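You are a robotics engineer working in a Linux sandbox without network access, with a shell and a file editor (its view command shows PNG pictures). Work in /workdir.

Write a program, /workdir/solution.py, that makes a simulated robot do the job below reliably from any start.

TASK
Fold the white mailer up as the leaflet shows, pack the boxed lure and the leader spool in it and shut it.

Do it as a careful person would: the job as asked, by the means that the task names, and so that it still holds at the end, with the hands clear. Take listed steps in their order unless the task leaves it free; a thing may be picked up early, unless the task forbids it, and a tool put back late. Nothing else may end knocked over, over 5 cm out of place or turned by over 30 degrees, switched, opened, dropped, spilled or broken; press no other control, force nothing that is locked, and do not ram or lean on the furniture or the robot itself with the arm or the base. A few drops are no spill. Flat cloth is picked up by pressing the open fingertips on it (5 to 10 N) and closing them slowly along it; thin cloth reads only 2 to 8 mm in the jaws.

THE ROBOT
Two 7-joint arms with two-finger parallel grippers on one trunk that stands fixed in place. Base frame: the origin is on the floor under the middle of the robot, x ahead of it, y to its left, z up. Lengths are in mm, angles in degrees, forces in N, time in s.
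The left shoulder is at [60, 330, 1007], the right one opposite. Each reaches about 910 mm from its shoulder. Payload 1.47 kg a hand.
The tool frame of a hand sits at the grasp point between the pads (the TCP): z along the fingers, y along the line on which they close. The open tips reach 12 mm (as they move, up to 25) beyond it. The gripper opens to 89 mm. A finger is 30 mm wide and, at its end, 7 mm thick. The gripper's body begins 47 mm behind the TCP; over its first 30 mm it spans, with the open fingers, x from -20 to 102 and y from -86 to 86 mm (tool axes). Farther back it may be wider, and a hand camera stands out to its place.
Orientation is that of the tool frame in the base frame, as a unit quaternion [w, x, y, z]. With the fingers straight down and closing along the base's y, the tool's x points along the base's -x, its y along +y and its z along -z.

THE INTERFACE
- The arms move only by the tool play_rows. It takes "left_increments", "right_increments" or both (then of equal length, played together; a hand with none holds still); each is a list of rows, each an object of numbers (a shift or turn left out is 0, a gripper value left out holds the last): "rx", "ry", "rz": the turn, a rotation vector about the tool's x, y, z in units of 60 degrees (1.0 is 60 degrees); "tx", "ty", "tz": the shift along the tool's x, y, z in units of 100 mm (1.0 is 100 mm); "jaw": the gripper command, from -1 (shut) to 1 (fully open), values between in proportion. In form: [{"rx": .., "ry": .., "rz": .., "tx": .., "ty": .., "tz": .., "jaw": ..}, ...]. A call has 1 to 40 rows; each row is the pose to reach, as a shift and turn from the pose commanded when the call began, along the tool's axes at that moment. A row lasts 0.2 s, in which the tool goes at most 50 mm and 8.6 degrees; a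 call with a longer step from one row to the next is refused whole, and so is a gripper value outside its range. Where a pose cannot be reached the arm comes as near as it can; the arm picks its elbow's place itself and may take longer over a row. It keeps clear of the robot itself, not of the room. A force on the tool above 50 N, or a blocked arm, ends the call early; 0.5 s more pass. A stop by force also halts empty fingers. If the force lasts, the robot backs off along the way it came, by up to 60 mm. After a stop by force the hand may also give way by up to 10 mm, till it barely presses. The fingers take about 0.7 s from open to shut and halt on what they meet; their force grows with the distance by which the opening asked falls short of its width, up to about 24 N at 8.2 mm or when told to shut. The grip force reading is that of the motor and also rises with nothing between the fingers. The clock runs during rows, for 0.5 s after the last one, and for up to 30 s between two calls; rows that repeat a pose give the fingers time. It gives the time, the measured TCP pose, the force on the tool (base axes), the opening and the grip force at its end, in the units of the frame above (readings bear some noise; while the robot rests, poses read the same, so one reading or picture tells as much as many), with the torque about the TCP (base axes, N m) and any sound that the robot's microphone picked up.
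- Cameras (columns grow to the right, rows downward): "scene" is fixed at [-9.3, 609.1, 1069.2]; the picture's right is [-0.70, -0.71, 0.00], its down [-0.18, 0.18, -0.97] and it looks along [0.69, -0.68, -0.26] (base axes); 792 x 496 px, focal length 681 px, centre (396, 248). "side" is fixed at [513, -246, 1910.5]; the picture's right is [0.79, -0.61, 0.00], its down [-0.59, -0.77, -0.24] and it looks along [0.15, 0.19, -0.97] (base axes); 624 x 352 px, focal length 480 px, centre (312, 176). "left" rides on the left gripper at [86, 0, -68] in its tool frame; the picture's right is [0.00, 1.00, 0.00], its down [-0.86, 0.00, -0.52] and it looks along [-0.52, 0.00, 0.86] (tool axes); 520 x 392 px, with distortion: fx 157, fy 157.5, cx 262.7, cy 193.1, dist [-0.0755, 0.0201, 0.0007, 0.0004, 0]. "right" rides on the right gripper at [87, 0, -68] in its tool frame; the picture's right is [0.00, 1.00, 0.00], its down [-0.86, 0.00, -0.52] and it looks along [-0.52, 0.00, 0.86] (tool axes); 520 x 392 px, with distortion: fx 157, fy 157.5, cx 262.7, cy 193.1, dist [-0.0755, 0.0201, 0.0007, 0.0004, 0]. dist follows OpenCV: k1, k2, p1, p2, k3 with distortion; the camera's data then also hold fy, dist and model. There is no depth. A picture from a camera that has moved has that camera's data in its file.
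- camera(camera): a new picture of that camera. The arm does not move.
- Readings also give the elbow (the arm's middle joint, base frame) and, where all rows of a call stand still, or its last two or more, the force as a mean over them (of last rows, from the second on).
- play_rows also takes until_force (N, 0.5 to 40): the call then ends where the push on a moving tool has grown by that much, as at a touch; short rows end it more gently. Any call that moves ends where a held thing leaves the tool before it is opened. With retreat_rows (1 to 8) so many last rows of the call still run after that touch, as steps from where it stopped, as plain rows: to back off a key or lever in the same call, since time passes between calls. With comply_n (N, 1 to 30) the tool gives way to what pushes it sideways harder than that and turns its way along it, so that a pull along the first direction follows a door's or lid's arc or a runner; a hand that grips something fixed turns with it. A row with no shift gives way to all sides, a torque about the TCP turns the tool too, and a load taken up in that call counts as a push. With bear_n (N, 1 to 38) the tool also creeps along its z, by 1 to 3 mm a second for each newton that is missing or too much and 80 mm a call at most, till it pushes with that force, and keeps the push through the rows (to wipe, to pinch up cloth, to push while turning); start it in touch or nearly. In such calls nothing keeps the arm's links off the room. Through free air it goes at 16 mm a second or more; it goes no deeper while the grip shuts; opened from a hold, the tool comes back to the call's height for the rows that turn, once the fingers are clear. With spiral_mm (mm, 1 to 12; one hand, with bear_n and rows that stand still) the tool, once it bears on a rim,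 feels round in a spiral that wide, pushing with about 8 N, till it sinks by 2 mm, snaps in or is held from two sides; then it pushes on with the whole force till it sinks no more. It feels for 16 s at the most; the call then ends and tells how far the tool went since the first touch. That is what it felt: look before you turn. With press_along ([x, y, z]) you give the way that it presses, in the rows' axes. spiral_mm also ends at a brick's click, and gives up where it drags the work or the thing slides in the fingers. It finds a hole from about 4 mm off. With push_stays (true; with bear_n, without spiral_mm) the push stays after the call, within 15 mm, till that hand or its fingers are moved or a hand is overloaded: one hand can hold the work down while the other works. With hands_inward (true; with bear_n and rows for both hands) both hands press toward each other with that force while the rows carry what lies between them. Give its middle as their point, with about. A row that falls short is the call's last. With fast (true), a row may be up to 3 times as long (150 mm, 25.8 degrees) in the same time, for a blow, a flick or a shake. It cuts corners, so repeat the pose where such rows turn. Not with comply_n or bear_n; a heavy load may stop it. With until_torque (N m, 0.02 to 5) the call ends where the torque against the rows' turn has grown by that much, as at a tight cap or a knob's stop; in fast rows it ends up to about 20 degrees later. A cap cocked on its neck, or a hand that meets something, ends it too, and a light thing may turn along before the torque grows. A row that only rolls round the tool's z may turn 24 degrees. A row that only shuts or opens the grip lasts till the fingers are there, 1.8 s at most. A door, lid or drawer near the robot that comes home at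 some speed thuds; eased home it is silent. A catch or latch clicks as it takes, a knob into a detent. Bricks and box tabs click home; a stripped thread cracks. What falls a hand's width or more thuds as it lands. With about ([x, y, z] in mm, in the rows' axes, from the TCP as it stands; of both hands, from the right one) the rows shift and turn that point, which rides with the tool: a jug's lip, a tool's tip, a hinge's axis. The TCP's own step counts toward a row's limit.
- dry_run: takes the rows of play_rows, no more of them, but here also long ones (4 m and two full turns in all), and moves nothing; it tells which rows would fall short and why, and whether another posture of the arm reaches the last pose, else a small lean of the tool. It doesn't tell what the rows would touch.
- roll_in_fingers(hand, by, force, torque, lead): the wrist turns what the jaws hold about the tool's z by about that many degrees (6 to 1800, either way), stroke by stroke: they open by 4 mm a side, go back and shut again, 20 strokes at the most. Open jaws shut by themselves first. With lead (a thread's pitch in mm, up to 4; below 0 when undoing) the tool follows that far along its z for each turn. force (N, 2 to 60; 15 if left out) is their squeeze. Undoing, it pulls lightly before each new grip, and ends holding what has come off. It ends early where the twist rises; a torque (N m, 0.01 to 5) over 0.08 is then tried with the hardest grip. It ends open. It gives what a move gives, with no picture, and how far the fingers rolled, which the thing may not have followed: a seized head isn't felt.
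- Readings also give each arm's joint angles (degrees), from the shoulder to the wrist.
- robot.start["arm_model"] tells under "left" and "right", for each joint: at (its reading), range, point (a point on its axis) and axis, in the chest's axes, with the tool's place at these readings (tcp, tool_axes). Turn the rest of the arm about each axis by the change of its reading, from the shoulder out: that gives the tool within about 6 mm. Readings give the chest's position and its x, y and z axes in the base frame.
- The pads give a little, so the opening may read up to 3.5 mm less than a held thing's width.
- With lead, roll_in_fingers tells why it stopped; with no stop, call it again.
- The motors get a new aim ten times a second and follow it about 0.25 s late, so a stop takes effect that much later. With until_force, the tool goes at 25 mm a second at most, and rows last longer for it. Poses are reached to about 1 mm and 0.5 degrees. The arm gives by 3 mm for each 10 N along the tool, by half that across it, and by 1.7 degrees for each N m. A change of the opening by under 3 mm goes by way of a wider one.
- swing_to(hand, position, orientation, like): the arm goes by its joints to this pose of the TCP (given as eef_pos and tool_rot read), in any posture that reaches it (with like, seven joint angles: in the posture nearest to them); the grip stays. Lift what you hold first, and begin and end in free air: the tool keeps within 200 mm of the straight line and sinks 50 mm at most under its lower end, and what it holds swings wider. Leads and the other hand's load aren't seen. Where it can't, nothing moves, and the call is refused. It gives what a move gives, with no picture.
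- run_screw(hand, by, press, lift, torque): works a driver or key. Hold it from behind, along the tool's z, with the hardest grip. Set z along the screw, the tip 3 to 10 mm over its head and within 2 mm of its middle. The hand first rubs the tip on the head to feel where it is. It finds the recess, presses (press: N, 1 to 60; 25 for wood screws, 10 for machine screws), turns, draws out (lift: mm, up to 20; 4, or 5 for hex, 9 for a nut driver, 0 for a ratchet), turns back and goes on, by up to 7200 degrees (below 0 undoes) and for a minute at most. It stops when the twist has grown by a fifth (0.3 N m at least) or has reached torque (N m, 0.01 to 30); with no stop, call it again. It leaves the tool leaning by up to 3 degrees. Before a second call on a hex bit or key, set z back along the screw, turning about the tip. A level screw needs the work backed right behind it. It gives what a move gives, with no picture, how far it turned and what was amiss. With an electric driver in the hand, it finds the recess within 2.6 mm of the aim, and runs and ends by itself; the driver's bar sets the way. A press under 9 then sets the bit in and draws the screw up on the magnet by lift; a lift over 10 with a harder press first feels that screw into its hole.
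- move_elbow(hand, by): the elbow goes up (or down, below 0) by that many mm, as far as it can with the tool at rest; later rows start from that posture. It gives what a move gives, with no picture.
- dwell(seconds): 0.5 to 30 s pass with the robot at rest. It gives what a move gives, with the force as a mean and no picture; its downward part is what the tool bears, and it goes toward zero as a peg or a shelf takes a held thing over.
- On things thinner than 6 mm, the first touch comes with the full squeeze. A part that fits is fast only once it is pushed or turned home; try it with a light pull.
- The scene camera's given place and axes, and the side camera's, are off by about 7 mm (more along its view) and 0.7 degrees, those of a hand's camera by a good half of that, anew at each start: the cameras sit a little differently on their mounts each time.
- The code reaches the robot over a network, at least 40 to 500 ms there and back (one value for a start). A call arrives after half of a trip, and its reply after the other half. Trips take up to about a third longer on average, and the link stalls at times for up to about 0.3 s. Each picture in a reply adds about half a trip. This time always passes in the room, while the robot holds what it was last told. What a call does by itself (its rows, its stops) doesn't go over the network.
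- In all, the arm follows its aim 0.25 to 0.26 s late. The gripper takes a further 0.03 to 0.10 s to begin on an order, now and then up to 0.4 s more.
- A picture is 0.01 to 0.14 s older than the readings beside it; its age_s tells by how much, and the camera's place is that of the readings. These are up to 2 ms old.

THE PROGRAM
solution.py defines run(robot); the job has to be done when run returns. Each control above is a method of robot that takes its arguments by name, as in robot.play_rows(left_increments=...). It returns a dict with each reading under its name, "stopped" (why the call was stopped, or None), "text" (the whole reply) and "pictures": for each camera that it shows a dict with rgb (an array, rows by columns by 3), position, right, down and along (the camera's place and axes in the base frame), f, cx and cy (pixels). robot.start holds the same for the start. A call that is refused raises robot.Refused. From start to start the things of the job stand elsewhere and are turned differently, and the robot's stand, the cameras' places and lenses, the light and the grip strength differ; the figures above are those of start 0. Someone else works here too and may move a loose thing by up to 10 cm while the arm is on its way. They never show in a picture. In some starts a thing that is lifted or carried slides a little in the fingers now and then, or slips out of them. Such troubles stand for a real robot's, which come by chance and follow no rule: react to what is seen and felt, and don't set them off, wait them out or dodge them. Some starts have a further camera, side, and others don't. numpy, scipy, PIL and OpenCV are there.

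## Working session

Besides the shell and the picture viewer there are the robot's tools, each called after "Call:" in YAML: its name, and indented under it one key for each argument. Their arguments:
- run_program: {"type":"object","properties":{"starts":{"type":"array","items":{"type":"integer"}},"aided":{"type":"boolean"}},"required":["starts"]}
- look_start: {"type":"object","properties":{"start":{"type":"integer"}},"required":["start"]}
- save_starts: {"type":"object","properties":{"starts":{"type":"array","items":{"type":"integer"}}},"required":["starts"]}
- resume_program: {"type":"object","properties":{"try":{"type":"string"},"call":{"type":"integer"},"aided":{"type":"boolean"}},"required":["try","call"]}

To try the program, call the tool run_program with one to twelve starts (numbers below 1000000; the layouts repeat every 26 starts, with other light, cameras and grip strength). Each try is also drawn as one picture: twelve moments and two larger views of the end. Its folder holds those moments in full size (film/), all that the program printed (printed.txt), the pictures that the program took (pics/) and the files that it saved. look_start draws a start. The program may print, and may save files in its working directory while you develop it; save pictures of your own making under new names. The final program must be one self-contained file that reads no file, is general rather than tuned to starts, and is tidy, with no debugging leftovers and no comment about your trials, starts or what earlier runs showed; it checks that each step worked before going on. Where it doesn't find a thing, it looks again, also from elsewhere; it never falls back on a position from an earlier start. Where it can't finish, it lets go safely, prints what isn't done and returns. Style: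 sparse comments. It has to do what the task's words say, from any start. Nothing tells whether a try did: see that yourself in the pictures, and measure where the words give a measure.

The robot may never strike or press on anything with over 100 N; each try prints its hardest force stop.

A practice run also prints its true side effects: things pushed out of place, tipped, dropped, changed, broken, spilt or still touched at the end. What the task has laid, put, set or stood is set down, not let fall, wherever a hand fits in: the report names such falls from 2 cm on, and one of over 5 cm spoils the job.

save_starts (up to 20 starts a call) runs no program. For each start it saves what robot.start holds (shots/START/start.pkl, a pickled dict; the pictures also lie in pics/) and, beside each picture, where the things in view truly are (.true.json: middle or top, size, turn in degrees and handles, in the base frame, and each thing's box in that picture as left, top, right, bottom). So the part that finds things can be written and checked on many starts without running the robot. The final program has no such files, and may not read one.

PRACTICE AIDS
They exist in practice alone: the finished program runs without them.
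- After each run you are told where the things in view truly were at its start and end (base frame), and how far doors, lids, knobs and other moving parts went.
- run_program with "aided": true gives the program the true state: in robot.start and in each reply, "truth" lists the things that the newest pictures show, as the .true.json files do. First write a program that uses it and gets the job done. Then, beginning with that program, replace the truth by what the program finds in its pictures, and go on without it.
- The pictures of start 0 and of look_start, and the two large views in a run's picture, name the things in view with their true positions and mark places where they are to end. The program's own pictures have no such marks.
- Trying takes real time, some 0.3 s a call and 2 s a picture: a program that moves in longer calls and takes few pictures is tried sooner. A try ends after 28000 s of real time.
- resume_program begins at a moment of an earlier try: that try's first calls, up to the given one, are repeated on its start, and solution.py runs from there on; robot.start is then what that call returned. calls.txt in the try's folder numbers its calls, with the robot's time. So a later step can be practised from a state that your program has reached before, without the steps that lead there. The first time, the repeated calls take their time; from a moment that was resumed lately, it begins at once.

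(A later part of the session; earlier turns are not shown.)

View /tmp/ends.png

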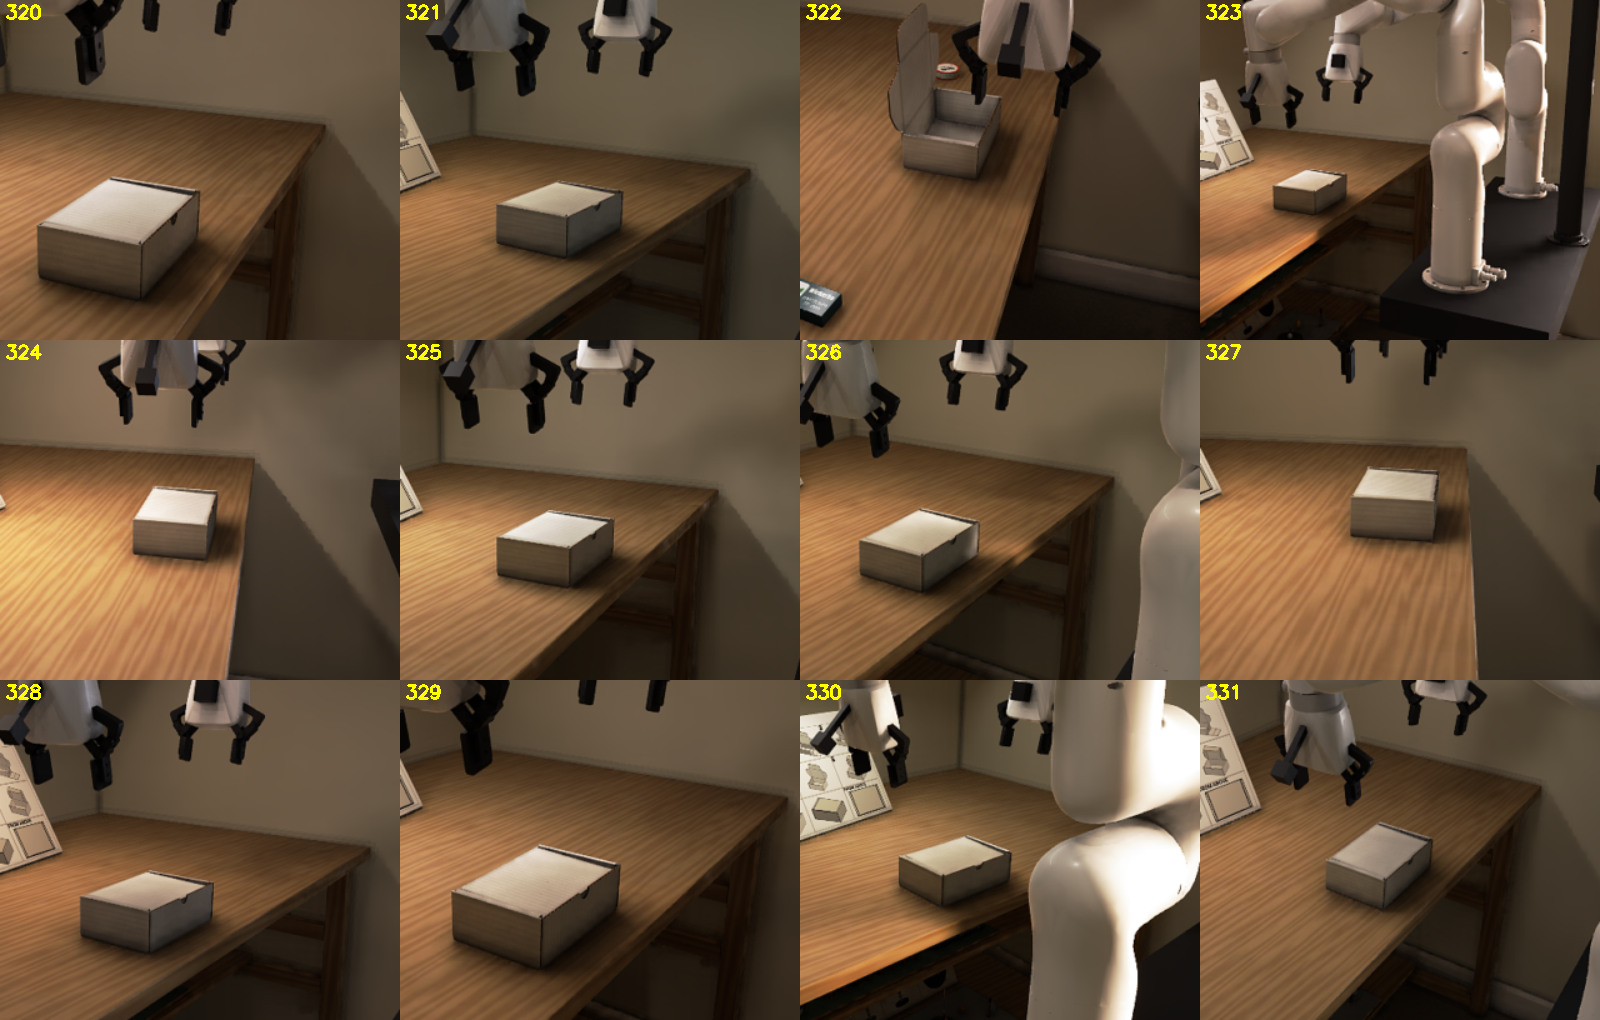

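```bash
cd /workdir; sed -n 387,760p solution.py
```

```text
    for heading in headings:
        scores = np.prod([cv2.filter2D(image, -1, stencil(outlines, heading, cell, rim), borderType=cv2.BORDER_CONSTANT).clip(0)
                          for image, outlines in marks], 0)
        best = np.unravel_index(scores.argmax(), scores.shape)
        found.append((scores[best], *points[best][:2], heading))
    return tuple(map(float, max(found)))


def sample(image, uv, outside=0):
    uv = np.asarray(uv, np.float32)
    return cv2.remap(image, uv[..., 0], uv[..., 1], cv2.INTER_LINEAR, borderValue=outside)


class View:
    """A hand camera's picture. The wood's ratio of red to blue hardly changes with the light on it."""

    def __init__(self, h, reply, state):
        pic = reply['pictures'][NAME[h]]
        self.name, self.focal, self.centre = NAME[h], np.array([pic['f'], pic['fy']]), np.array([pic['cx'], pic['cy']])
        tools = {name: (np.array(reply[name + '_eef_pos']), quaternion_axes(reply[name + '_tool_rot'])) for name in NAME.values()}
        at, R = tools[self.name]
        self.given = np.array([pic['right'], pic['down'], pic['along']]), at + R @ CAMERA
        K = np.array([[pic['f'], 0, pic['cx']], [0, pic['fy'], pic['cy']], [0, 0, 1]])
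        self.rgb = cv2.undistort(np.ascontiguousarray(pic['rgb']), K, np.array(pic['dist'])).astype(np.float32)
        self.shape = self.rgb.shape[:2]
        self.aim(state)
        hidden = np.zeros(self.shape, np.uint8)
        for name, (at, R) in tools.items():
            for k, piece in enumerate(hand_shape(reply[name + '_gripper_width'])):
                if (name, k) != (self.name, 1):
                    self.fill(hidden, piece @ R.T + at)
        self.clear = (cv2.dilate(hidden, np.ones((3, 3))) == 0).astype(np.float32)
        red, green, blue = np.log(cv2.GaussianBlur(self.rgb, (0, 0), .7) + 4).transpose(2, 0, 1)
        self.warm = np.where(red > np.log(250), np.maximum(red - blue, 1.6 * (green - blue)), red - blue)
        self.redness = red - green - .62 * (green - blue)
        self.bright = green
        table = (self.clear > 0) & (self.warm > .5) & (green > np.log(55)) & (abs(self.redness) < .25)
        spots = self.on_plane(state['z'])
        table &= (spots[..., 0] > 460) & (np.linalg.norm((spots - self.at)[..., :2], axis=2) < 480)
        if table.sum() < 1500:
            raise Failed('the table is not in the picture')
        self.wood = [float(np.median(channel[table])) for channel in (self.warm, self.redness, green)]

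    def pale(self, limit):
        """From -1 for wood to 1 for what is less warm than wood by more than the limit."""
        return np.float32(np.clip((self.wood[0] - self.warm - limit) / .06, -1, 1))

    def tint(self, item):
        """From 0 to 1 for the colour of the spool's red rim or of the green fish on the lure's box."""
        red = self.redness - self.wood[1]
        fish = np.minimum(-red, self.warm - self.wood[0] - self.redness + self.wood[1] + .2)
        return np.float32(np.clip((fish if item is LURE else red + .05) / .25 - .6, 0, 1))

    def aim(self, state):
        """Apply what is known of how the camera sits on its mount."""
        fix = np.array([state[self.name, k] for k in MOUNT])
        R, at = self.given
        self.R, self.at = cv2.Rodrigues(np.radians(fix[:3]))[0] @ R, at + fix[3:] @ R

    def project(self, points):
        p = (points - self.at) @ self.R.T
        return np.clip(self.centre + self.focal * p[..., :2] / np.maximum(p[..., 2:], 2), -8000, 8000)

    def on_plane(self, z):
        """Where each pixel's ray meets this height."""
        rays = np.dstack([(np.indices(self.shape)[::-1].transpose(1, 2, 0) - self.centre) / self.focal,
                          np.ones(self.shape)]) @ self.R
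        return self.at + rays * ((z - self.at[2]) / np.minimum(rays[..., 2:], -1e-3))

    def fill(self, mask, points):
        """Draw the part of a convex thing that lies before the camera."""
        depth = (points - self.at) @ self.R[2] - 5
        cuts = [a + (b - a) * da / (da - db) for a, da in zip(points, depth) if da > 0
                for b, db in zip(points, depth) if db <= 0]
        seen = np.array([*points[depth > 0], *cuts])
        if len(seen) > 2:
            cv2.fillConvexPoly(mask, cv2.convexHull(np.int32(self.project(seen) * 16)), 1, shift=4)
        return mask

    def paint(self, turns, shifts, zoom=1):
        mask = np.zeros(np.multiply(self.shape, zoom), np.uint8)
        for R, t, corners in zip(turns, shifts, CORNERS):
            cv2.fillPoly(mask, [np.int32(self.project(corners @ R.T + t) * 16 * zoom)], 1, shift=4)
        return mask

    def edges(self, state, reach):
        """Measure the mailer's outline against the wood: samples, their points on the card, places, normals."""
        turns, shifts = placed(state)
        normals = turns[:, :, 2]
        heights = np.sum(normals * (self.at - shifts), 1) - CARD / 2
        sides = np.sign(heights)
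        R, t, facing = turns[OWNER], shifts[OWNER], sides[OWNER]
        spots = SPOTS + np.outer(facing, [0, 0, CARD / 2])
        uv, along, outer = (self.project(np.einsum('nij,nj->ni', R, spots + d) + t)
                            for d in (0, np.cross(OUTWARD, [0, 0, 1]), OUTWARD))
        normal = (along - uv) @ [[0, 1], [-1, 0]]
        spacing = np.linalg.norm(normal, axis=1)
        normal *= (np.sign(np.sum(normal * (outer - uv), 1)) / (spacing + 1e-9))[:, None]
        offsets = np.arange(-reach - 3, reach + 3.1, .5)
        line = uv[:, None] + offsets[:, None] * normal[:, None]
        covered = sample(self.paint(turns, shifts + normals * sides[:, None] * CARD / 2, 4), 4 * line) > 0
        usable = ~covered[:, (offsets > .2) & (offsets < 5)].any(1) & covered[:, abs(offsets + 2) < .6].all(1)
        names = np.array(list(PANELS))[OWNER]
        ridge = (names == self.name + ' outer') & (abs(SPOTS[:, 1]) == TOP_Y) & (facing < 0) & (state[self.name + ' top'] > 60)
        usable = (usable | ridge) & (sample(self.clear, line)[:, abs(offsets) < 4].min(1) > .9) & (spacing > .1) & (abs(heights[OWNER]) > 45)
        rising = np.where(ridge[:, None], .5 * sample(self.bright, line),
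                          np.clip(sample(self.warm, line) - self.wood[0], -.4, .05))
        steps = np.stack([rising[:, k + 2:k + 6].mean(1) - rising[:, k - 5:k - 1].mean(1) - .006 * abs(offsets[k])
                          for k in range(6, len(offsets) - 6)], 1)
        first = uv + offsets[6 + steps.argmax(1), None] * normal
        near = np.arange(-3, 3.1, .5)
        rgb = sample(self.rgb, first[:, None] + near[:, None] * normal[:, None]) + 4
        ratio = rgb[:, -2:, 0].sum(1) / rgb[:, -2:, 2].sum(1)
        card = np.where(ridge[:, None], -rgb[..., 1], ratio[:, None] * rgb[..., 2] - rgb[..., 0])
        slope = (card[:, :-2] - card[:, 2:])[:, 1:-1]
        peak = np.maximum(slope - .5 * slope.max(1, keepdims=True), 1e-6)
        found = usable & (steps.max(1) > .1) & (slope.max(1) > 2) & (ridge | (abs(np.log(ratio) - self.wood[0]) < .25))
        places = first + (peak @ near[2:-2] / peak.sum(1))[:, None] * normal
        return np.flatnonzero(found), spots[found], places[found], normal[found]


class Sight:
    """What is known of the mailer, the table and the cameras."""

    def __init__(self):
        keys = [*PANELS, 'x', 'y', 'heading', *((name, k) for name in NAME.values() for k in MOUNT)]
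        self.state = {**dict.fromkeys(keys, 0.), 'z': USUAL_TABLE}
        self.bare = self.edge = None

    def mosaic(self, views, images, points):
        """The pictures laid on a plane; nearer views count for more."""
        total, weight = 0, 1e-9
        for view, image in zip(views, images):
            uv, ray = view.project(points), points - view.at
            w = sample(view.clear, uv) * (ray @ view.R[2] > 20) * (300 / np.linalg.norm(ray, axis=2)) ** 4
            total, weight = total + w * sample(np.float32(image), uv), weight + w
        return np.float32(total / weight)

    def find_blank(self, views):
        """Match the flat blank's shape, with wood around it, in every heading."""
        points = grid(self.state['z'])
        card = self.mosaic(views, [np.minimum(v.pale(.25), v.bright > v.wood[2] - .2) for v in views], points)
        score, *place = best_match(points, [(card / 2, CORNERS)], range(-180, 180, 4), 20)
        if score > .6:
            self.state.update(zip(PLACE, place))
            self.refine(views, {'x': 20, 'y': 20, 'heading': 6}, dict(self.state))
        return score > .6

    def find_item(self, view, item):
        """Match the item's coloured mark and its body. In glare only the body shows; upside down it may be all colour."""
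        view.aim(self.state)
        tint = view.tint(item)
        mark, body = (tint, item.mark), (np.maximum(view.pale(.3), tint if item is LURE else 0), item.body)
        z = self.state['z'] + item.height
        for cues, enough in (([mark, body], .15), ([body], .76), ([(tint, item.underside)], .65)):
            points, headings = grid(z), range(0, 360, 10)
            for _ in range(2):
                marks = [(self.mosaic([view], [image], points), [outline]) for image, outline in cues]
                score, x, y, heading = best_match(points, marks, headings if item is LURE else [0], 12)
                points, headings = grid(z, (x - 90, y - 90), (181, 181), 1), heading + np.arange(-10, 11)
            on_mailer = sample(view.paint(*placed(self.state)), [[view.project(np.array([x, y, z]))]])[0, 0]
            if score > enough and (len(cues) > 1 or not on_mailer):
                return Frame(x, y, self.state['z'], heading)

    def find_colours(self, view, item):
        """Middle and half extent, in the box's frame, of the patch in or beside it that has the item's colours."""
        points = grid(item.height, (-80, -200), (81, 201), 2)
        red = self.mosaic([view], [view.redness - view.wood[1]], frame_of(self.state).point(points))
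        card = np.median(red[np.all(abs(points[..., :2]) < [WALL_X, SIDE_Y], 2)])
        coloured = cv2.blur(red, (3, 3)) < card - .09 if item is LURE else red > max(card + .12, .08)
        behind_wing = (points[..., 0] > 25) & (abs(points[..., 1]) > SIDE_Y)
        patches = cv2.morphologyEx(np.uint8(coloured & ~behind_wing), cv2.MORPH_CLOSE, np.ones((9, 9)))
        hulls = [cv2.convexHull(c) for c in cv2.findContours(patches, cv2.RETR_EXTERNAL, cv2.CHAIN_APPROX_SIMPLE)[0]]
        hulls = [hull for hull in hulls if cv2.contourArea(hull) > 100]
        if hulls:
            columns, rows = max(hulls, key=cv2.contourArea)[:, 0].T
            low, high = points[rows.min(), columns.min(), :2], points[rows.max(), columns.max(), :2]
            return (high + low) / 2, (high - low) / 2

    def footprint(self):
        mask = np.zeros(MAP_SIZE, np.uint8)
        for R, t, corners in zip(*placed(self.state), CORNERS):
            cv2.fillPoly(mask, [np.int32(cells(corners @ R.T + t))], 1)
        return mask

    def map_table(self, views):
        """Note where the table is bare, so that pale things elsewhere are not taken for card."""
        images = [np.where(v.bright > v.wood[2] - .9, v.pale(.22), 1).astype(np.float32) for v in views]
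        wood = cv2.morphologyEx(np.uint8(self.mosaic(views, images, grid(self.state['z'])) < -.5), cv2.MORPH_OPEN, np.ones((5, 5)))
        top = cv2.fillConvexPoly(np.zeros_like(wood), cv2.convexHull(cv2.findNonZero(wood)), 1)
        bare = cv2.morphologyEx(wood | cv2.dilate(self.footprint(), np.ones((9, 9))), cv2.MORPH_CLOSE, np.ones((17, 17)))
        self.bare = np.float32(cv2.erode(bare & top, np.ones((5, 5))))
        self.edge = MAP_CORNER[0] + CELL * np.percentile(wood.argmax(0)[wood.any(0)], 30)

    def evidence(self, view):
        """1 where the picture shows card before the table, -1 where it shows lit wood, else 0."""
        lit = np.clip((view.bright - view.wood[2] + .6) / .2, 0, 1)
        return view.clear * np.maximum(view.pale(.13), -lit) * sample(self.bare, np.clip(cells(view.on_plane(self.state['z'])), -9, 999))

    def search(self, views, doubts):
        """Try each uncertain value over its range and keep the one that best covers card and no wood."""
        state, expected = self.state, dict(self.state)
        maps = [self.evidence(view) for view in views]

        def score(k, value):
            panels = placed({**state, k: value})
            masks = [view.paint(*panels) for view in views]
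            return (sum(cv2.mean(m, mask)[0] * cv2.countNonZero(mask) for m, mask in zip(maps, masks))
                    - 12 * np.log1p(((value - expected[k]) / doubts[k]) ** 2))
        for width in (3, 1.5, .6):
            for k, doubt in doubts.items():
                values = state[k] + doubt * width * np.linspace(-1, 1, 13)
                if k in PANELS:
                    values = np.clip(values, -60 if 'ear' in k else -6, 135)
                state[k] = max(values, key=lambda value: score(k, value))

    def refine(self, views, doubts, expected):
        """Fit the outline by robust least squares. Tells how many edge points agree."""
        doubts = {**doubts, **{(k, 'bleed'): .3 for k in range(len(views))}}
        state = {**dict.fromkeys(doubts, 0.), **self.state}
        keys, spread = list(doubts), np.array(list(doubts.values()), float)
        prior = np.array([expected.get(k, 0) for k in keys])

        def misfit(state):
            turns, shifts = placed(state)
            out = []
            for k, (view, (i, spots, uv, normal)) in enumerate(zip(views, edges)):
                view.aim(state)
                points = np.einsum('nij,nj->ni', turns[OWNER[i]], spots) + shifts[OWNER[i]]
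                out.append(np.sum((view.project(points) - uv) * normal, 1) + state[k, 'bleed'])
            return np.concatenate(out)
        for reach, tolerance in ((6, 3), (4, 1.5), (3, .8), (2, .6)):
            for view in views:
                view.aim(state)
            edges = [view.edges(state, reach) for view in views]
            for _ in range(2):
                r = misfit(state)
                J = np.array([(misfit({**state, k: state[k] + .01 * s}) - r) * 100 for k, s in zip(keys, spread)])
                weighted = J / (1 + (r / tolerance) ** 2) ** 2 / (1.5 * tolerance) ** 2
                values = np.array([state[k] for k in keys])
                inverse = np.linalg.inv(weighted @ J.T + np.eye(len(keys)))
                state.update(zip(keys, values - spread * (inverse @ (weighted @ r + (values - prior) / spread))))
        self.state.update({k: state[k] for k in self.state})
        return int(np.sum(abs(misfit(state)) < 1))

    def track(self, view, doubts):
        """Fit the mailer near where it was, and failing that farther off. Tells whether it fits."""
        expected, seen = dict(self.state), self.evidence(view)
        for wide in (1, 8):
            wider = {k: doubt * (wide if k in PLACE else 1) for k, doubt in doubts.items()}
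            self.search([view], wider)
            matched = self.refine([view], wider, expected)
            shape = view.paint(*placed(self.state)) > 0
            card = (seen > .5) & (cv2.dilate(np.uint8(shape), np.ones((31, 31))) > 0)
            overlap = np.sum(card & shape) / (1 + np.sum(card | shape & (seen < -.5)))
            if matched > 30 and overlap > .75:
                return True
            self.state.update(expected)
        return False


# ---------------------------------------------------------------- looking and holding; ways are written for the left hand

SURVEY = (pose(500, 230, 260, az=90, w=89), pose(520, 380, 250, az=-90, w=89), pose(520, 280, 250, az=-150, w=89))
LOOKS = (pose(0, 185, 245, (0, 12), 90, 89), pose(-60, 215, 265, (0, 12), 90, 89))
PAST_LID = pose(-90, 170, 190, (0, 20), 90, 45)
LOOK_IN = pose(-40, 5, 170, az=90, w=80)


class Bench:
    def __init__(self, robot):
        self.arms, self.sight = Arms(robot), Sight()
        self.state = self.sight.state
        self.slack, self.holds = {}, dict.fromkeys(NAME)

    @property
    def box(self):
        return frame_of(self.state)

    @property
    def table(self):
        return Frame(0, 0, self.state['z'], 0)

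    def move(self, ways, **options):
        self.arms.move({h: [self.box.pose(p, h) for p in way] for h, way in ways.items()}, **options)

    def go(self, h, way, **options):
        self.move({h: way}, **options)

    def at(self, h):
        p = self.arms.aim[h].copy()
        p[:3], p[3:5], p[5] = self.box.local(p[:3]), p[3:5] @ self.box.R[:2, :2], p[5] - self.box.heading
        return mirrored(p, h)

    def aside(self, h, az=None, w=None):
        """Wait beside the work, where there is room to turn the hand."""
        p = mirrored(self.arms.aim[h], h)
        q = pose(450, 255, 215, az=np.clip(p[5], -150, 120), w=p[6] if w is None else w)
        self.arms.go(h, [self.table.pose(q, h)], speed=45)
        q[5] = np.clip(q[5] if az is None else az, -150, 120)
        self.arms.swing(h, self.table.pose(q, h))

    def reach(self, h, p, over=150, rest=0):
        if abs(self.at(h)[5] - p[5]) > 100:
            self.aside(h, p[5], p[6])
        self.go(h, [shifted(p, z=max(over - p[2], 0)), p], speed=35, rest=rest)

    def rise(self, h, to=150):
        p = self.at(h)
        if p[6] > 0:
            p[6] = min(p[6] + 5, 89)
        self.go(h, [shifted(p, z=10), shifted(p, z=max(to - p[2], 10))])

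    def view(self, h):
        return View(h, {**self.arms.reply, **self.arms.robot.camera(camera=NAME[h])}, self.state)

    def views_from(self, p):
        self.arms.move({h: [self.table.pose(p, h)] for h in NAME}, speed=45)
        return [self.view(h) for h in NAME]

    def stand_by(self, h, p=LOOKS[0]):
        if np.abs(self.at(h) - p)[:7].max() > 20:
            try:
                self.reach(h, p)
            except Failed:
                self.back_off()
                self.reach(h, p)

    def look(self, h, worked=()):
        """See the mailer from above one side. The creases just worked come with the angles that they should have."""
        self.state.update(worked)
        doubts = {**dict.fromkeys(worked, 25), 'x': 4, 'y': 4, 'heading': 2}
        doubts.update({k: doubt for k, doubt in self.slack.items() if k not in worked})
        self.slack.update(dict.fromkeys(worked, 6))
        for p in LOOKS:
            self.stand_by(h, p)
            view = self.view(h)
            if self.sight.track(view, doubts):
                return view
        raise Failed('the mailer cannot be made out')

    def bear(self, h, p, force):
        self.reach(h, shifted(p, z=12))
        self.go(h, [shifted(p, z=-.3 * force)], speed=5, rest=2)
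        self.arms.press(h, force, 3)

    def on_floor(self, h):
        self.bear(h, pose(20, 45, CARD, (5, 0), -180, 50), 22)

    def on_flap(self, h):
        self.bear(h, pose(0, 168, CARD, (0, 20), 90, 70), 25)

    def on_side(self, h, x=-3, w=70, force=22):
        """Bear on the top of a side wall, clear of the lid's way."""
        p = pose(x, 87, HEIGHT + CARD + 3.5, (0, 25), 90, w, edge=-1)
        self.reach(h, shifted(p, y=10, z=25))
        self.go(h, [shifted(p, z=8)], speed=10, rest=1)
        self.go(h, [shifted(p, z=-4)], speed=4, rest=2)
        self.arms.press(h, force, 3)

    @property
    def front_load(self):
        """Bearing on the front wall would tip the box while that wall juts over the table's edge."""
        return 12 if self.state['x'] - WALL_X > self.sight.edge + 3 else 0

    def on_front(self, h):
        """Pinch the front wall upright and bear on it."""
        loose, load = self.state['front'] < 82, self.front_load
        p = pose(-WALL_X - 1, 37, 36, (0, 28), 90, 66 if loose else 38)
        self.reach(h, PAST_LID)
        self.reach(h, shifted(p, x=-14 if loose else -8, z=-5))
        self.go(h, [shifted(p, x=-6, w=36), shifted(p, w=12)] + [shifted(p, z=-k * load / 6, w=0) for k in (0, 0, 0, 1, 2)],
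                speed=5, rest=2)
        self.arms.press(h, load)
```

```bash
cd /workdir; sed -n 760,1116p solution.py
```

```text
        self.arms.press(h, load)
        self.state['front'], self.slack['front'] = 90, 1.5

    def pinching(self, h):
        return 1.5 < self.arms.width(h) < 6

    def holding(self, h):
        down = self.arms.force(h)[2]
        return self.pinching(h) and down > self.front_load - 9 if self.holds[h] == self.on_front else down > 7

    def let_go(self, h):
        hold, self.holds[h] = self.holds[h], None
        if hold == self.on_front:
            p = shifted(self.at(h), z=3, w=30)
            self.go(h, [shifted(p, w=0), p, p, shifted(p, x=-5, z=35), shifted(p, x=-25, z=150 - p[2]), PAST_LID])
        elif hold:
            self.rise(h)

    def keep(self, h, hold):
        """Have this hand hold the mailer that way, and see with the other where the mailer then is."""
        for _ in range(4):
            if self.holds[h] == hold and self.holding(h):
                return
            self.let_go(h)
            if self.holds[-h]:
                self.let_go(-h)
                self.look(-h)
            self.stand_by(-h)
            self.holds[h] = hold
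            hold(h)
            self.look(-h)
        raise Failed('the mailer cannot be held')

    def draw_box(self, h, x):
        """The hand that pinches the front wall slides the box to where the next folds are in easy reach."""
        self.keep(h, self.on_front)
        p = self.at(h)
        self.go(h, [shifted(p, z=2)], speed=4)
        self.state.update(x=max(x, self.sight.edge + 72), y=MIDDLE, heading=0)
        self.go(h, [shifted(p, z=2), p], speed=15, rest=2)
        self.arms.press(h, 12)
        self.look(-h)

    def back_off(self):
        """Free both hands from wherever a move has ended."""
        for h in sorted(NAME, key=lambda h: self.holds[h] is not None):
            p = self.at(h)
            p[6] = min(p[6] + 25, 89)
            out = backed(p, 30)
            for way in [] if self.holds[h] or p[2] > 200 else [[p, p], [out], [shifted(out, y=60, z=max(160 - out[2], 0))]]:
                with suppress(Failed):
                    self.go(h, way, speed=15)
            with suppress(Failed):
                self.let_go(h)
            self.aside(h)

    def work(self, h, hold, fold, worked, done):
        """One hand holds and the other folds, again and again till the fold is felt and seen to be done."""
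        for attempt in range(4):
            try:
                self.keep(-h, hold)
                felt = fold(h, attempt)
            except Failed as problem:
                print('backing off:', problem)
                self.back_off()
                felt = False
            self.look(h, worked)
            if done(felt):
                return
        raise Failed(f'the {next(iter(worked))} will not stay folded')


# ---------------------------------------------------------------- making room and squaring up the blank

MIDDLE, FLAT_X, SIDES_X, LID_WORK_X = 10, 505, 592, 542
PIVOT, TURNING_PLACE, SWEEP = np.array([40, 0, CARD]), np.array([585, 0]), 255
NEARBY = 520
WORK_AREA = [(x, MIDDLE + s * y) for x, y in ((400, 265), (640, 265), (730, 205)) for s in NAME]


def from_shoulder(h, points):
    return np.asarray(points)[..., :2] - [60, 330 * h]


class Layout(Bench):
    def __init__(self, robot):
        super().__init__(robot)
        self.places = {}

    @property
    def flat_x(self):
        """The front wall has to jut over the table's edge, and the lid has to be in reach."""
        return np.clip(FLAT_X, self.sight.edge + 25, self.sight.edge + 77)

    def find_blank(self, views=()):
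        if views and self.sight.find_blank(views):
            return
        for p in SURVEY:
            if self.sight.find_blank(self.views_from(p)):
                return
        raise Failed('the flat mailer is not in sight')

    def find(self, item, views=()):
        """Look from one place after another till the item is seen from nearby; the nearest sighting counts."""
        found = {}
        for p in (None, *SURVEY):
            for view in views if p is None else self.views_from(p):
                if place := self.sight.find_item(view, item):
                    found[np.linalg.norm(place.origin - view.at)] = place
            if found and min(found) < NEARBY:
                break
        if not found:
            raise Failed(f'the {item.name} is not in sight')
        self.places[item.name] = found[min(found)]

    def still_there(self, h, item, within):
        """Look at the item from where the hand is, and if it is gone look for it from above."""
        was, view = self.places[item.name], self.view(h)
        now = self.sight.find_item(view, item)
        if not now:
            self.rise(h, 120)
            self.aside(h)
            self.find(item)
            return False
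        self.places[item.name] = now
        return np.linalg.norm(now.origin - was.origin) < within and abs(wrap(now.heading - was.heading, 180)) < within

    def survey(self):
        for h in NAME:
            self.arms.swing(h, self.table.pose(SURVEY[0], h))
        views = self.views_from(SURVEY[0]) + self.views_from(SURVEY[1])
        self.find_blank(views[:2])
        self.feel_table(LEFT if self.state['y'] > 0 else RIGHT)
        self.sight.map_table(views)
        for item in (LURE, SPOOL):
            self.find(item, views)

    def feel_table(self, h):
        p = pose(*self.box.point(PIVOT) + [-30, 40 * h, 0])
        self.arms.go(h, [shifted(p, z=120), shifted(p, z=40)], speed=40)
        if not self.arms.touch(h, [shifted(p, z=-50)], 3):
            raise Failed('the table is not felt')
        self.arms.press(h, 6)
        self.state['z'] = self.arms.measured(h, p)[2] - CARD
        self.rise(h, 120)

    def berth(self, h, item, zone):
        """The nearest spot on bare table that is outside the zone and in easy reach; None if the item lies well."""
        at, radius = self.places[item.name].origin, np.abs(item.body).max()
        gap = room_in(cv2.fillConvexPoly(np.ones(MAP_SIZE, np.uint8), cv2.convexHull(np.int32(cells(zone))), 0))
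        if sample(gap, [[cells(at)]])[0, 0] > .7 * radius and np.linalg.norm(from_shoulder(h, at)) < 690:
            return None
        spots = grid(at[2])
        fit = (gap > radius + 10) & (room_in(self.sight.bare) > radius + 15) & (np.linalg.norm(from_shoulder(h, spots), axis=2) < 640)
        if not fit.any():
            raise Failed(f'there is no room for the {item.name}')
        spots, near_card = spots[fit], np.maximum(radius - room_in(1 - self.sight.footprint()), 0)
        ways = at + (spots - at)[:, None] * np.linspace(0, 1, 12)[:, None]
        return spots[np.argmin(np.linalg.norm(spots - at, axis=1) + sample(near_card, cells(ways)).sum(1))]

    def turn_to(self, h, p):
        if abs(self.arms.aim[h][5] - p[5]) > 100:
            self.aside(h, h * p[5], p[6])

    def drag(self, h, item, to):
        """A fingertip presses on the item and draws it along the table."""
        out = from_shoulder(h, self.places[item.name].origin)
        far = np.linalg.norm(out)
        az = np.degrees(np.arctan2(out[1], out[0]))
        on_top = pose(0, 0, item.height, turn_z(az)[:2, :2] @ [-np.clip((far - 660) / 4, 8, 45), 15 * h], az, edge=-1)
        self.turn_to(h, on_top)
        self.arms.go(h, [shifted(shifted(on_top, *self.places[item.name].origin), *(-50 * out / far), 90)], speed=35)
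        if not self.still_there(h, item, 30):
            return
        at = self.places[item.name].origin
        p = shifted(on_top, *at)
        self.arms.go(h, [shifted(p, z=45)], speed=15)
        if self.arms.touch(h, [shifted(p, z=-8)], 3):
            self.arms.press(h, 6)
            self.arms.go(h, [shifted(self.arms.aim[h], *(1.15 * (to - at)))], speed=10, rest=2)
            self.places[item.name] = Frame(*to, self.places[item.name].heading)
        self.arms.go(h, [shifted(self.arms.aim[h], z=110)])
        self.still_there(h, item, 0)

    def park(self, item, zone=WORK_AREA):
        """See to it that the item lies outside the zone and in reach of a hand. Tells which hand."""
        for _ in range(6):
            h = LEFT if self.places[item.name].origin[1] > MIDDLE else RIGHT
            to = self.berth(h, item, zone)
            if to is None:
                return h
            self.drag(h, item, to)
        raise Failed(f'the {item.name} cannot be moved')

    def slide(self, shift, turn):
        """Both hands press on the flat blank and draw it along the table."""
        start = self.box.point(PIVOT)

        def at(h, f, z):
            a = turn * (f - .5)
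            return pose(*(start + f * shift + turn_z(a) @ [0, 112 * h, z]), turn_z(a)[:2, :2] @ [-10, 0], a, edge=-1)
        self.arms.move({h: [at(h, 0, 70), at(h, 0, 10)] for h in NAME}, speed=40)
        self.arms.move({h: [at(h, 0, -3)] for h in NAME}, speed=5, rest=1)
        self.arms.move({h: [at(h, f, -3) for f in np.linspace(0, 1, 9)[1:]] for h in NAME}, speed=12, rest=1)
        self.arms.move({h: [at(h, 1, 10), at(h, 1, 90)] for h in NAME}, speed=40)

    @property
    def overreach(self):
        """How much farther than planned the left arm has to stretch for the lid's edge."""
        now, planned = (np.linalg.norm(from_shoulder(LEFT, box.point([TUCK_X, WING_Y, 0])))
                        for box in (self.box, Frame(self.flat_x, MIDDLE, 0, 0)))
        return now - planned

    def square_up(self):
        """The fingertips slip, so each stroke goes farther than the blank."""
        for _ in range(14):
            turn, pivot = wrap(-self.box.heading), self.box.point(PIVOT)[:2]
            shift = (TURNING_PLACE if abs(turn) > 45 else [self.flat_x + PIVOT[0], MIDDLE]) - pivot
            if abs(turn) < 3 and np.all(np.abs(shift) < [6, 15]) and self.overreach < 10:
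                return
            if abs(turn) > 45 and np.linalg.norm(shift) > 45:
                turn = 0
            self.slide(np.append(np.clip(1.6 * shift, [-110, -90], [60, 90]), 0), np.clip(1.8 * turn, -90, 90))
            self.find_blank()
        raise Failed('the flat mailer cannot be squared up')

    def calibrate(self):
        """Seen from all round, the blank shows how the cameras sit on the hands."""
        views = [view for az in (90, -20, -140) for view in self.views_from(pose(self.state['x'] - 5, 170, 190, az=az, w=89))]
        mounts = {(name, k): doubt for name in NAME.values() for k, doubt in MOUNT.items()}
        self.sight.find_blank(views[:2])
        if self.sight.refine(views, {'x': 20, 'y': 20, 'heading': 6, **mounts}, {k: self.state[k] for k in PLACE}) < 300:
            raise Failed('the flat mailer is not seen well enough')

    def lay_out(self):
        self.survey()
        zone = [*WORK_AREA, *self.box.point(np.vstack(CORNERS))[:, :2], (self.flat_x + 293, MIDDLE)]
        if abs(wrap(self.box.heading)) > 45:
            zone += list(TURNING_PLACE + oval(SWEEP, SWEEP)[:, :2])
        for item in (LURE, SPOOL):
            self.park(item, zone)
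        self.find_blank()
        self.square_up()
        self.calibrate()
        self.square_up()


# ---------------------------------------------------------------- folding, packing and shutting

SPRUNG, LOCKED = (52, 56, 38), (89.6, 81, 98)  # a side's outer, top and inner creases
TUCKED = 119
LURE_X, SPOOL_X = -13, -22


def on_wall(a, r, hinge):
    """Distance from the middle and height of a point on the outer face of a wall that is raised by a."""
    return hinge + r * cos(a) + CARD / 2 * sin(a), CARD / 2 + r * sin(a) - CARD / 2 * cos(a)


def on_roll(a, r, lean, az, w):
    """The pose with a fingertip r along an upright side's inner wall, when that is bent over by a."""
    y, z = on_wall(90 + a, r, np.interp(a, [70, 120], [91, 88]))
    return pose(np.interp(az, [-180, -90], [-8, -2]), y + 4 * (a < 85) * -cos(az), z + 63, (0, lean), az, w, pad=1, edge=-sin(az))


def on_lid(back, lid, r, d=0):
    """The point r along the lid and d on its inner side, and the lid's axes (along, left, inner side)."""
    R = turn_y(-back - lid)
    return np.array([WALL_X + HEIGHT * cos(back), 0, CARD / 2 + HEIGHT * sin(back)]) + R @ [r, 0, d], R


class Job(Layout):
    """A crease springs back by about half, so each is bent well past the angle that it is to keep."""

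    def fold_front(self, h, _):
        """Bend the wall over till its ears meet the flat sides."""
        def at(a, r=49):
            x, z = on_wall(a, r, WALL_X)
            return pose(-x, 45, z, (-30, 10), -180, edge=-1)
        self.reach(h, at(-22, 90))
        self.go(h, [at(a) for a in span(-25, 45, 7)], speed=8, rest=2)
        self.go(h, [at(a) for a in span(45, 137, 10)], speed=10, rest=8)
        self.go(h, [at(a) for a in span(133, 66, 12)] + [shifted(at(66), x=-25), shifted(at(66), x=-25, z=100)], speed=25)

    def break_back(self, h, attempt):
        """A pad lifts the flat lid's edge by friction, so that a fingertip fits under it afterwards."""
        def at(a, into, twist=0):
            x, y = np.array([WALL_X + 162 * cos(a), 102]) - into * np.array([cos(18), sin(18)])
            return pose(x, y, 162 * sin(a) - .5, turn_z(18)[:2, :2] @ [5, twist], 108, 70, pad=-1)
        into = (6, 8, 5, 10)[attempt]
        self.reach(h, shifted(at(0, -6), z=12), 110)
        self.go(h, [at(0, -6), at(0, -6), at(0, into)], speed=3, rest=2)
        self.go(h, [at(4.5, into), at(4.5, into, 28)], speed=5, turn=5, rest=2)
        self.go(h, [at(a, into, 28) for a in span(5, 64, 3.5)], speed=11, rest=2)
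        off = at(30, -15, 28)
        self.go(h, [at(a, 2, 28) for a in span(64, 30, 6)] + [off, shifted(off, y=90, z=30)], speed=25)

    def flip_back(self, h, _):
        def at(a, out=0):
            r, drop, y = (np.interp(a, [70, 95, 115, 135, 146], v) for v in
                          ([167, 150, 135, 90, 50], [18, 0, 0, 0, 0], [97, 97, 70, 30, 10]))
            return pose(WALL_X + r * cos(a) + out, y, r * sin(a) - drop + 2, (0, 20), 0, edge=-1)
        first = np.clip(self.state['back'] - 3, 14, 17)
        self.go(h, [shifted(at(first, 15), y=90, z=50), shifted(at(first, 15), y=60), at(first, 15)], rest=1)
        self.go(h, [at(a) for a in span(first, 150, 5.5)], speed=25, rest=2)
        self.go(h, [at(166)], speed=4, rest=12)
        self.go(h, [at(175)], speed=2, rest=28)
        self.go(h, [at(a) for a in span(166, 88, 6)] + [at(88, 20), shifted(at(88, 20), y=120)], speed=30)

    def fold_ear(self, h, end):
        """end is 1 for the back wall's ear and -1 for the front wall's."""
        def at(a, gap=0):
            lean = (np.interp(a, [10, 100, 135], [0, -24, -28]), np.interp(a, [60, 135], [40, 32])) if end > 0 else (0, 15)
            r = np.interp(a, [30, 110], [43, 37])
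            normal = np.array([end * cos(a), sin(a), 0])
            clear = np.abs(normal @ axes(pose(0, 0, 0, lean, 90))[:, :2]) @ [15, 6.5] + CARD / 2 + gap
            x, y, _ = [end * (WALL_X + 2 - r * sin(a)), EAR_Y + r * cos(a), 0] + clear * normal
            return pose(x, y, 20, lean, 90)
        first = -40 if end > 0 else -5
        start, off = shifted(at(first), x=22 * end, y=-6 * (end > 0)), shifted(at(60, 20), y=30)
        self.reach(h, shifted(start, y=60 if end > 0 else 0))
        self.go(h, [start] + [at(a) for a in span(first, 145, 14)], speed=12, rest=2)
        self.go(h, [at(a) for a in span(145, 60, 15)] + [at(60, 20), off, shifted(off, z=130)], speed=30)

    def fold_ears(self, h, _):
        for end in (1, -1):
            self.fold_ear(h, end)
        return True

    def break_side(self, h, _):
        """A pad lifts the flat edge by friction till the top crease gives; then the jaws raise the whole side."""
        def walk(a, into, twist=0):
            r = EDGE_Y - SIDE_Y - into
            return pose(-15, SIDE_Y + r * cos(a), r * sin(a) - .5, (twist, 10), 0, 46, pad=1)

        def under(y, z):
            return pose(-15, y, z, (8, 14), 0, 46, pad=1)

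        def lift(a, w=0):
            lean = np.interp(a, [45, 74], [10, -3])
            return pose(-15, SIDE_Y + HEIGHT * cos(a) + 3 + .6 * lean, HEIGHT * sin(a) + 35, (8, lean), 0, w, pad=1)
        self.reach(h, shifted(walk(0, -9), z=12))
        self.go(h, [walk(0, -9), walk(0, -9), walk(0, 5)], speed=3, rest=2)
        self.go(h, [walk(5, 6.5), walk(5, 6.5, 25), walk(12, 7.5, 25), walk(20, 8, 22), walk(28, 9.5, 17)], speed=6, turn=5, rest=2)
        self.go(h, [walk(32, 16, 15), walk(36, 27, 12)], speed=7, rest=2)
        self.go(h, [under(205, 62), under(235, 45), under(230, 10)], speed=14, rest=1)
        self.go(h, [under(214, 10), under(204, 26), under(186, 36)], speed=7, rest=2)
        self.go(h, [lift(4, 22), lift(4)], speed=8, rest=3)
        self.go(h, [lift(a) for a in span(4, 74, 6)], speed=7, rest=2)
        self.go(h, [lift(a) for a in span(74, 36, 8)] + [shifted(lift(36, 30), y=10)] * 2, speed=10)
        self.go(h, [shifted(lift(36, 46), y=28, z=45), shifted(lift(36, 46), y=60, z=60)])

    def start_roll(self, h):
        """A fingertip raises the side and bends its inner wall over the ears, till the jaws straddle both walls."""
        def lift(a):
            return pose(-2, *on_wall(a, 55, SIDE_Y), (0, np.interp(a, [42, 75], [45, 35])), -90, 50, pad=1, edge=1)
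        self.reach(h, shifted(lift(26), y=75, z=8), 110)
```

Call:
run_program:
  starts: [322,332,333,334,335,336,337,338,339,340,341,342]

```text
start 322: the program ran to its end; ended at 816 s after 355 calls; force stops 0; side effects: none; picture: runs/071_start322/film.png
truly, at the start (base frame, mm): white mailer middle [557.0, 112.0, 741.0], turned -108.0 degrees; boxed lure middle [791.0, 502.0, 749.0], turned 161.0 degrees; white mailer inside top [560.0, 111.0, 743.0], turned -108.0 degrees; leader spool middle [790.0, -109.0, 748.0], turned 36.0 degrees; white mailer left front ear middle [509.0, 250.0, 741.0], turned to -0.0 degrees (shut 90.0, open 0.0); white mailer left inner wall middle [616.0, 294.0, 741.0], turned to 0.0 degrees (shut 90.0, open 0.0); white mailer left wall top middle [605.0, 262.0, 741.0], turned to 0.0 degrees (shut 90.0, open 0.0); white mailer left outer wall middle [595.0, 230.0, 741.0], turned to -0.0 degrees (shut 90.0, open 0.0); white mailer front wall middle [472.0, 140.0, 741.0], turned to 0.0 degrees (shut 90.0, open 0.0); white mailer left back ear middle [676.0, 195.0, 741.0], turned to 0.0 degrees (shut 90.0, open 0.0); white mailer right front ear middle [437.0, 29.0, 741.0], turned to -0.0 degrees (shut 90.0, open 0.0); white mailer back wall middle [642.0, 85.0, 741.0], turned to -0.0 degrees (shut 90.0, open 0.0)
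truly, at the end (base frame, mm): white mailer middle [545.0, 8.0, 741.0], turned -91.0 degrees; boxed lure middle [577.0, 10.0, 752.0], turned -92.0 degrees; white mailer inside top [549.0, 8.0, 743.0], turned -91.0 degrees; leader spool middle [522.0, 8.0, 751.0], turned 75.0 degrees; white mailer right wall top middle [543.0, -82.0, 803.0], turned to 80.4 degrees (shut 90.0, open 0.0); white mailer left wall top middle [546.0, 98.0, 803.0], turned to 80.1 degrees (shut 90.0, open 0.0); white mailer right outer wall middle [543.0, -85.0, 772.0], turned to 89.6 degrees (shut 90.0, open 0.0); white mailer right lid wing middle [544.0, -69.0, 778.0], turned to 102.9 degrees (shut 90.0, open 0.0); white mailer right inner wall middle [543.0, -78.0, 774.0], turned to 98.9 degrees (shut 90.0, open 0.0); white mailer left outer wall middle [546.0, 102.0, 772.0], turned to 89.6 degrees (shut 90.0, open 0.0); white mailer left inner wall middle [546.0, 95.0, 774.0], turned to 99.1 degrees (shut 90.0, open 0.0); white mailer right front ear middle [510.0, -81.0, 771.0], turned to 89.5 degrees (shut 90.0, open 0.0); white mailer left lid wing middle [546.0, 85.0, 778.0], turned to 102.9 degrees (shut 90.0, open 0.0); white mailer right back ear middle [575.0, -82.0, 770.0], turned to 89.5 degrees (shut 90.0, open 0.0); white mailer left front ear middle [513.0, 99.0, 771.0], turned to 89.5 degrees (shut 90.0, open 0.0); white mailer left back ear middle [578.0, 98.0, 770.0], turned to 89.5 degrees (shut 90.0, open 0.0)
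truly, parts that move: white mailer left front ear turns from 90 (shut) to 0 (open) degrees: -0 at the start, -0 to 146.8 on the way, 89.5 at the end; white mailer left inner wall turns from 90 (shut) to 0 (open) degrees: 0 at the start, -1.4 to 110 on the way, 99.1 at the end; white mailer left wall top turns from 90 (shut) to 0 (open) degrees: 0 at the start, 0 to 92.1 on the way, 80.1 at the end; white mailer left outer wall turns from 90 (shut) to 0 (open) degrees: -0 at the start, -0 to 90.4 on the way, 89.6 at the end; white mailer front wall turns from 90 (shut) to 0 (open) degrees: 0 at the start, 0 to 132.7 on the way, 89.1 at the end; white mailer left back ear turns from 90 (shut) to 0 (open) degrees: 0 at the start, -75.3 to 144 on the way, 89.5 at the end; white mailer right front ear turns from 90 (shut) to 0 (open) degrees: -0 at the start, -0.1 to 149.3 on the way, 89.5 at the end; white mailer back wall turns from 90 (shut) to 0 (open) degrees: -0 at the start, -0 to 161.5 on the way, 91.3 at the end
The mailer is folded, packed and shut.

start 332: the program ran to its end; ended at 1030 s after 411 calls; force stops 0; side effects: none; picture: runs/071_start332/film.png
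truly, at the start (base frame, mm): white mailer middle [611.0, -12.0, 741.0], turned 61.0 degrees; boxed lure middle [760.0, 393.0, 749.0], turned -82.0 degrees; white mailer inside top [608.0, -10.0, 743.0], turned 61.0 degrees; leader spool middle [702.0, -333.0, 748.0], turned 72.0 degrees; white mailer tuck flap middle [383.0, 117.0, 741.0], turned to -0.0 degrees (shut 90.0, open 0.0); white mailer right lid wing middle [507.0, 167.0, 741.0], turned to 0.0 degrees (shut 90.0, open 0.0); white mailer lid middle [457.0, 76.0, 741.0], turned to -0.0 degrees (shut 90.0, open 0.0); white mailer back wall middle [533.0, 32.0, 741.0], turned to -0.0 degrees (shut 90.0, open 0.0); white mailer right back ear middle [591.0, 133.0, 741.0], turned to 0.0 degrees (shut 90.0, open 0.0); white mailer left lid wing middle [404.0, -15.0, 741.0], turned to 0.0 degrees (shut 90.0, open 0.0); white mailer left back ear middle [477.0, -69.0, 741.0], turned to 0.0 degrees (shut 90.0, open 0.0); white mailer right outer wall middle [672.0, 96.0, 741.0], turned to -0.0 degrees (shut 90.0, open 0.0); white mailer right wall top middle [689.0, 126.0, 741.0], turned to 0.0 degrees (shut 90.0, open 0.0); white mailer right inner wall middle [705.0, 155.0, 741.0], turned to 0.0 degrees (shut 90.0, open 0.0); white mailer left outer wall middle [550.0, -120.0, 741.0], turned to -0.0 degrees (shut 90.0, open 0.0); white mailer left wall top middle [533.0, -149.0, 741.0], turned to 0.0 degrees (shut 90.0, open 0.0)
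truly, at the end (base frame, mm): white mailer middle [542.0, 7.0, 741.0], turned -90.0 degrees; boxed lure middle [574.0, 8.0, 752.0], turned -92.0 degrees; white mailer inside top [546.0, 7.0, 743.0], turned -90.0 degrees; leader spool middle [519.0, 6.0, 751.0], turned 113.0 degrees; white mailer right wall top middle [542.0, -83.0, 803.0], turned to 81.1 degrees (shut 90.0, open 0.0); white mailer left wall top middle [542.0, 97.0, 803.0], turned to 80.3 degrees (shut 90.0, open 0.0); white mailer right outer wall middle [542.0, -87.0, 772.0], turned to 89.6 degrees (shut 90.0, open 0.0); white mailer left outer wall middle [542.0, 100.0, 772.0], turned to 89.6 degrees (shut 90.0, open 0.0); white mailer right lid wing middle [542.0, -70.0, 778.0], turned to 102.0 degrees (shut 90.0, open 0.0); white mailer right inner wall middle [542.0, -79.0, 774.0], turned to 98.2 degrees (shut 90.0, open 0.0); white mailer left lid wing middle [542.0, 84.0, 778.0], turned to 101.8 degrees (shut 90.0, open 0.0); white mailer left inner wall middle [542.0, 93.0, 774.0], turned to 98.9 degrees (shut 90.0, open 0.0); white mailer right front ear middle [508.0, -83.0, 771.0], turned to 89.5 degrees (shut 90.0, open 0.0); white mailer left front ear middle [509.0, 97.0, 771.0], turned to 89.5 degrees (shut 90.0, open 0.0); white mailer right back ear middle [574.0, -83.0, 770.0], turned to 89.5 degrees (shut 90.0, open 0.0); white mailer left back ear middle [574.0, 97.0, 770.0], turned to 89.5 degrees (shut 90.0, open 0.0)
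truly, parts that move: white mailer tuck flap turns from 90 (shut) to 0 (open) degrees: -0 at the start, -0.6 to 108.5 on the way, 88.5 at the end; white mailer right lid wing turns from 90 (shut) to 0 (open) degrees: 0 at the start, 0 to 172 on the way, 102 at the end; white mailer lid turns from 90 (shut) to 0 (open) degrees: -0 at the start, -5.2 to 91.1 on the way, 91 at the end; white mailer back wall turns from 90 (shut) to 0 (open) degrees: -0 at the start, -0 to 161.7 on the way, 91.3 at the end; white mailer right back ear turns from 90 (shut) to 0 (open) degrees: 0 at the start, -75.9 to 139.9 on the way, 89.5 at the end; white mailer left lid wing turns from 90 (shut) to 0 (open) degrees: 0 at the start, -0.4 to 172 on the way, 101.8 at the end; white mailer left back ear turns from 90 (shut) to 0 (open) degrees: 0 at the start, -75.9 to 142.9 on the way, 89.5 at the end; white mailer right outer wall turns from 90 (shut) to 0 (open) degrees: -0 at the start, -0 to 90.4 on the way, 89.6 at the end
The mailer is folded, packed and shut.

start 333: the program ran to its end; ended at 817 s after 339 calls; force stops 0; side effects: none; picture: runs/071_start333/film.png
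truly, at the start (base frame, mm): white mailer middle [614.0, 71.0, 741.0], turned 152.0 degrees; boxed lure middle [586.0, 310.0, 749.0], turned -177.0 degrees; white mailer inside top [612.0, 68.0, 743.0], turned 152.0 degrees; leader spool middle [736.0, -167.0, 748.0], turned 101.0 degrees; white mailer right front ear middle [553.0, 204.0, 741.0], turned to -0.0 degrees (shut 90.0, open 0.0); white mailer right inner wall middle [445.0, 161.0, 741.0], turned to -0.0 degrees (shut 90.0, open 0.0); white mailer right wall top middle [474.0, 145.0, 741.0], turned to -0.0 degrees (shut 90.0, open 0.0); white mailer tuck flap middle [491.0, -160.0, 741.0], turned to -0.0 degrees (shut 90.0, open 0.0); white mailer right outer wall middle [504.0, 129.0, 741.0], turned to -0.0 degrees (shut 90.0, open 0.0); white mailer lid middle [531.0, -86.0, 741.0], turned to -0.0 degrees (shut 90.0, open 0.0); white mailer right lid wing middle [438.0, -37.0, 741.0], turned to -0.0 degrees (shut 90.0, open 0.0); white mailer left lid wing middle [623.0, -135.0, 741.0], turned to 0.0 degrees (shut 90.0, open 0.0); white mailer front wall middle [656.0, 150.0, 741.0], turned to 0.0 degrees (shut 90.0, open 0.0); white mailer right back ear middle [470.0, 48.0, 741.0], turned to -0.0 degrees (shut 90.0, open 0.0); white mailer back wall middle [572.0, -8.0, 741.0], turned to -0.0 degrees (shut 90.0, open 0.0); white mailer left back ear middle [675.0, -61.0, 741.0], turned to 0.0 degrees (shut 90.0, open 0.0)
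truly, at the end (base frame, mm): white mailer middle [553.0, 8.0, 741.0], turned -91.0 degrees; boxed lure middle [584.0, 7.0, 752.0], turned -92.0 degrees; white mailer inside top [557.0, 8.0, 743.0], turned -91.0 degrees; leader spool middle [530.0, 8.0, 751.0], turned 139.0 degrees; white mailer right wall top middle [552.0, -82.0, 803.0], turned to 80.8 degrees (shut 90.0, open 0.0); white mailer left wall top middle [554.0, 98.0, 803.0], turned to 81.3 degrees (shut 90.0, open 0.0); white mailer right outer wall middle [552.0, -85.0, 772.0], turned to 89.6 degrees (shut 90.0, open 0.0); white mailer right lid wing middle [552.0, -69.0, 778.0], turned to 101.8 degrees (shut 90.0, open 0.0); white mailer right inner wall middle [552.0, -78.0, 774.0], turned to 98.4 degrees (shut 90.0, open 0.0); white mailer left outer wall middle [554.0, 102.0, 772.0], turned to 89.6 degrees (shut 90.0, open 0.0); white mailer left lid wing middle [554.0, 85.0, 778.0], turned to 101.8 degrees (shut 90.0, open 0.0); white mailer left inner wall middle [554.0, 95.0, 774.0], turned to 97.9 degrees (shut 90.0, open 0.0); white mailer right front ear middle [518.0, -82.0, 771.0], turned to 89.5 degrees (shut 90.0, open 0.0); white mailer right back ear middle [584.0, -82.0, 770.0], turned to 89.5 degrees (shut 90.0, open 0.0); white mailer left front ear middle [521.0, 99.0, 771.0], turned to 89.5 degrees (shut 90.0, open 0.0); white mailer left back ear middle [586.0, 98.0, 770.0], turned to 89.5 degrees (shut 90.0, open 0.0)
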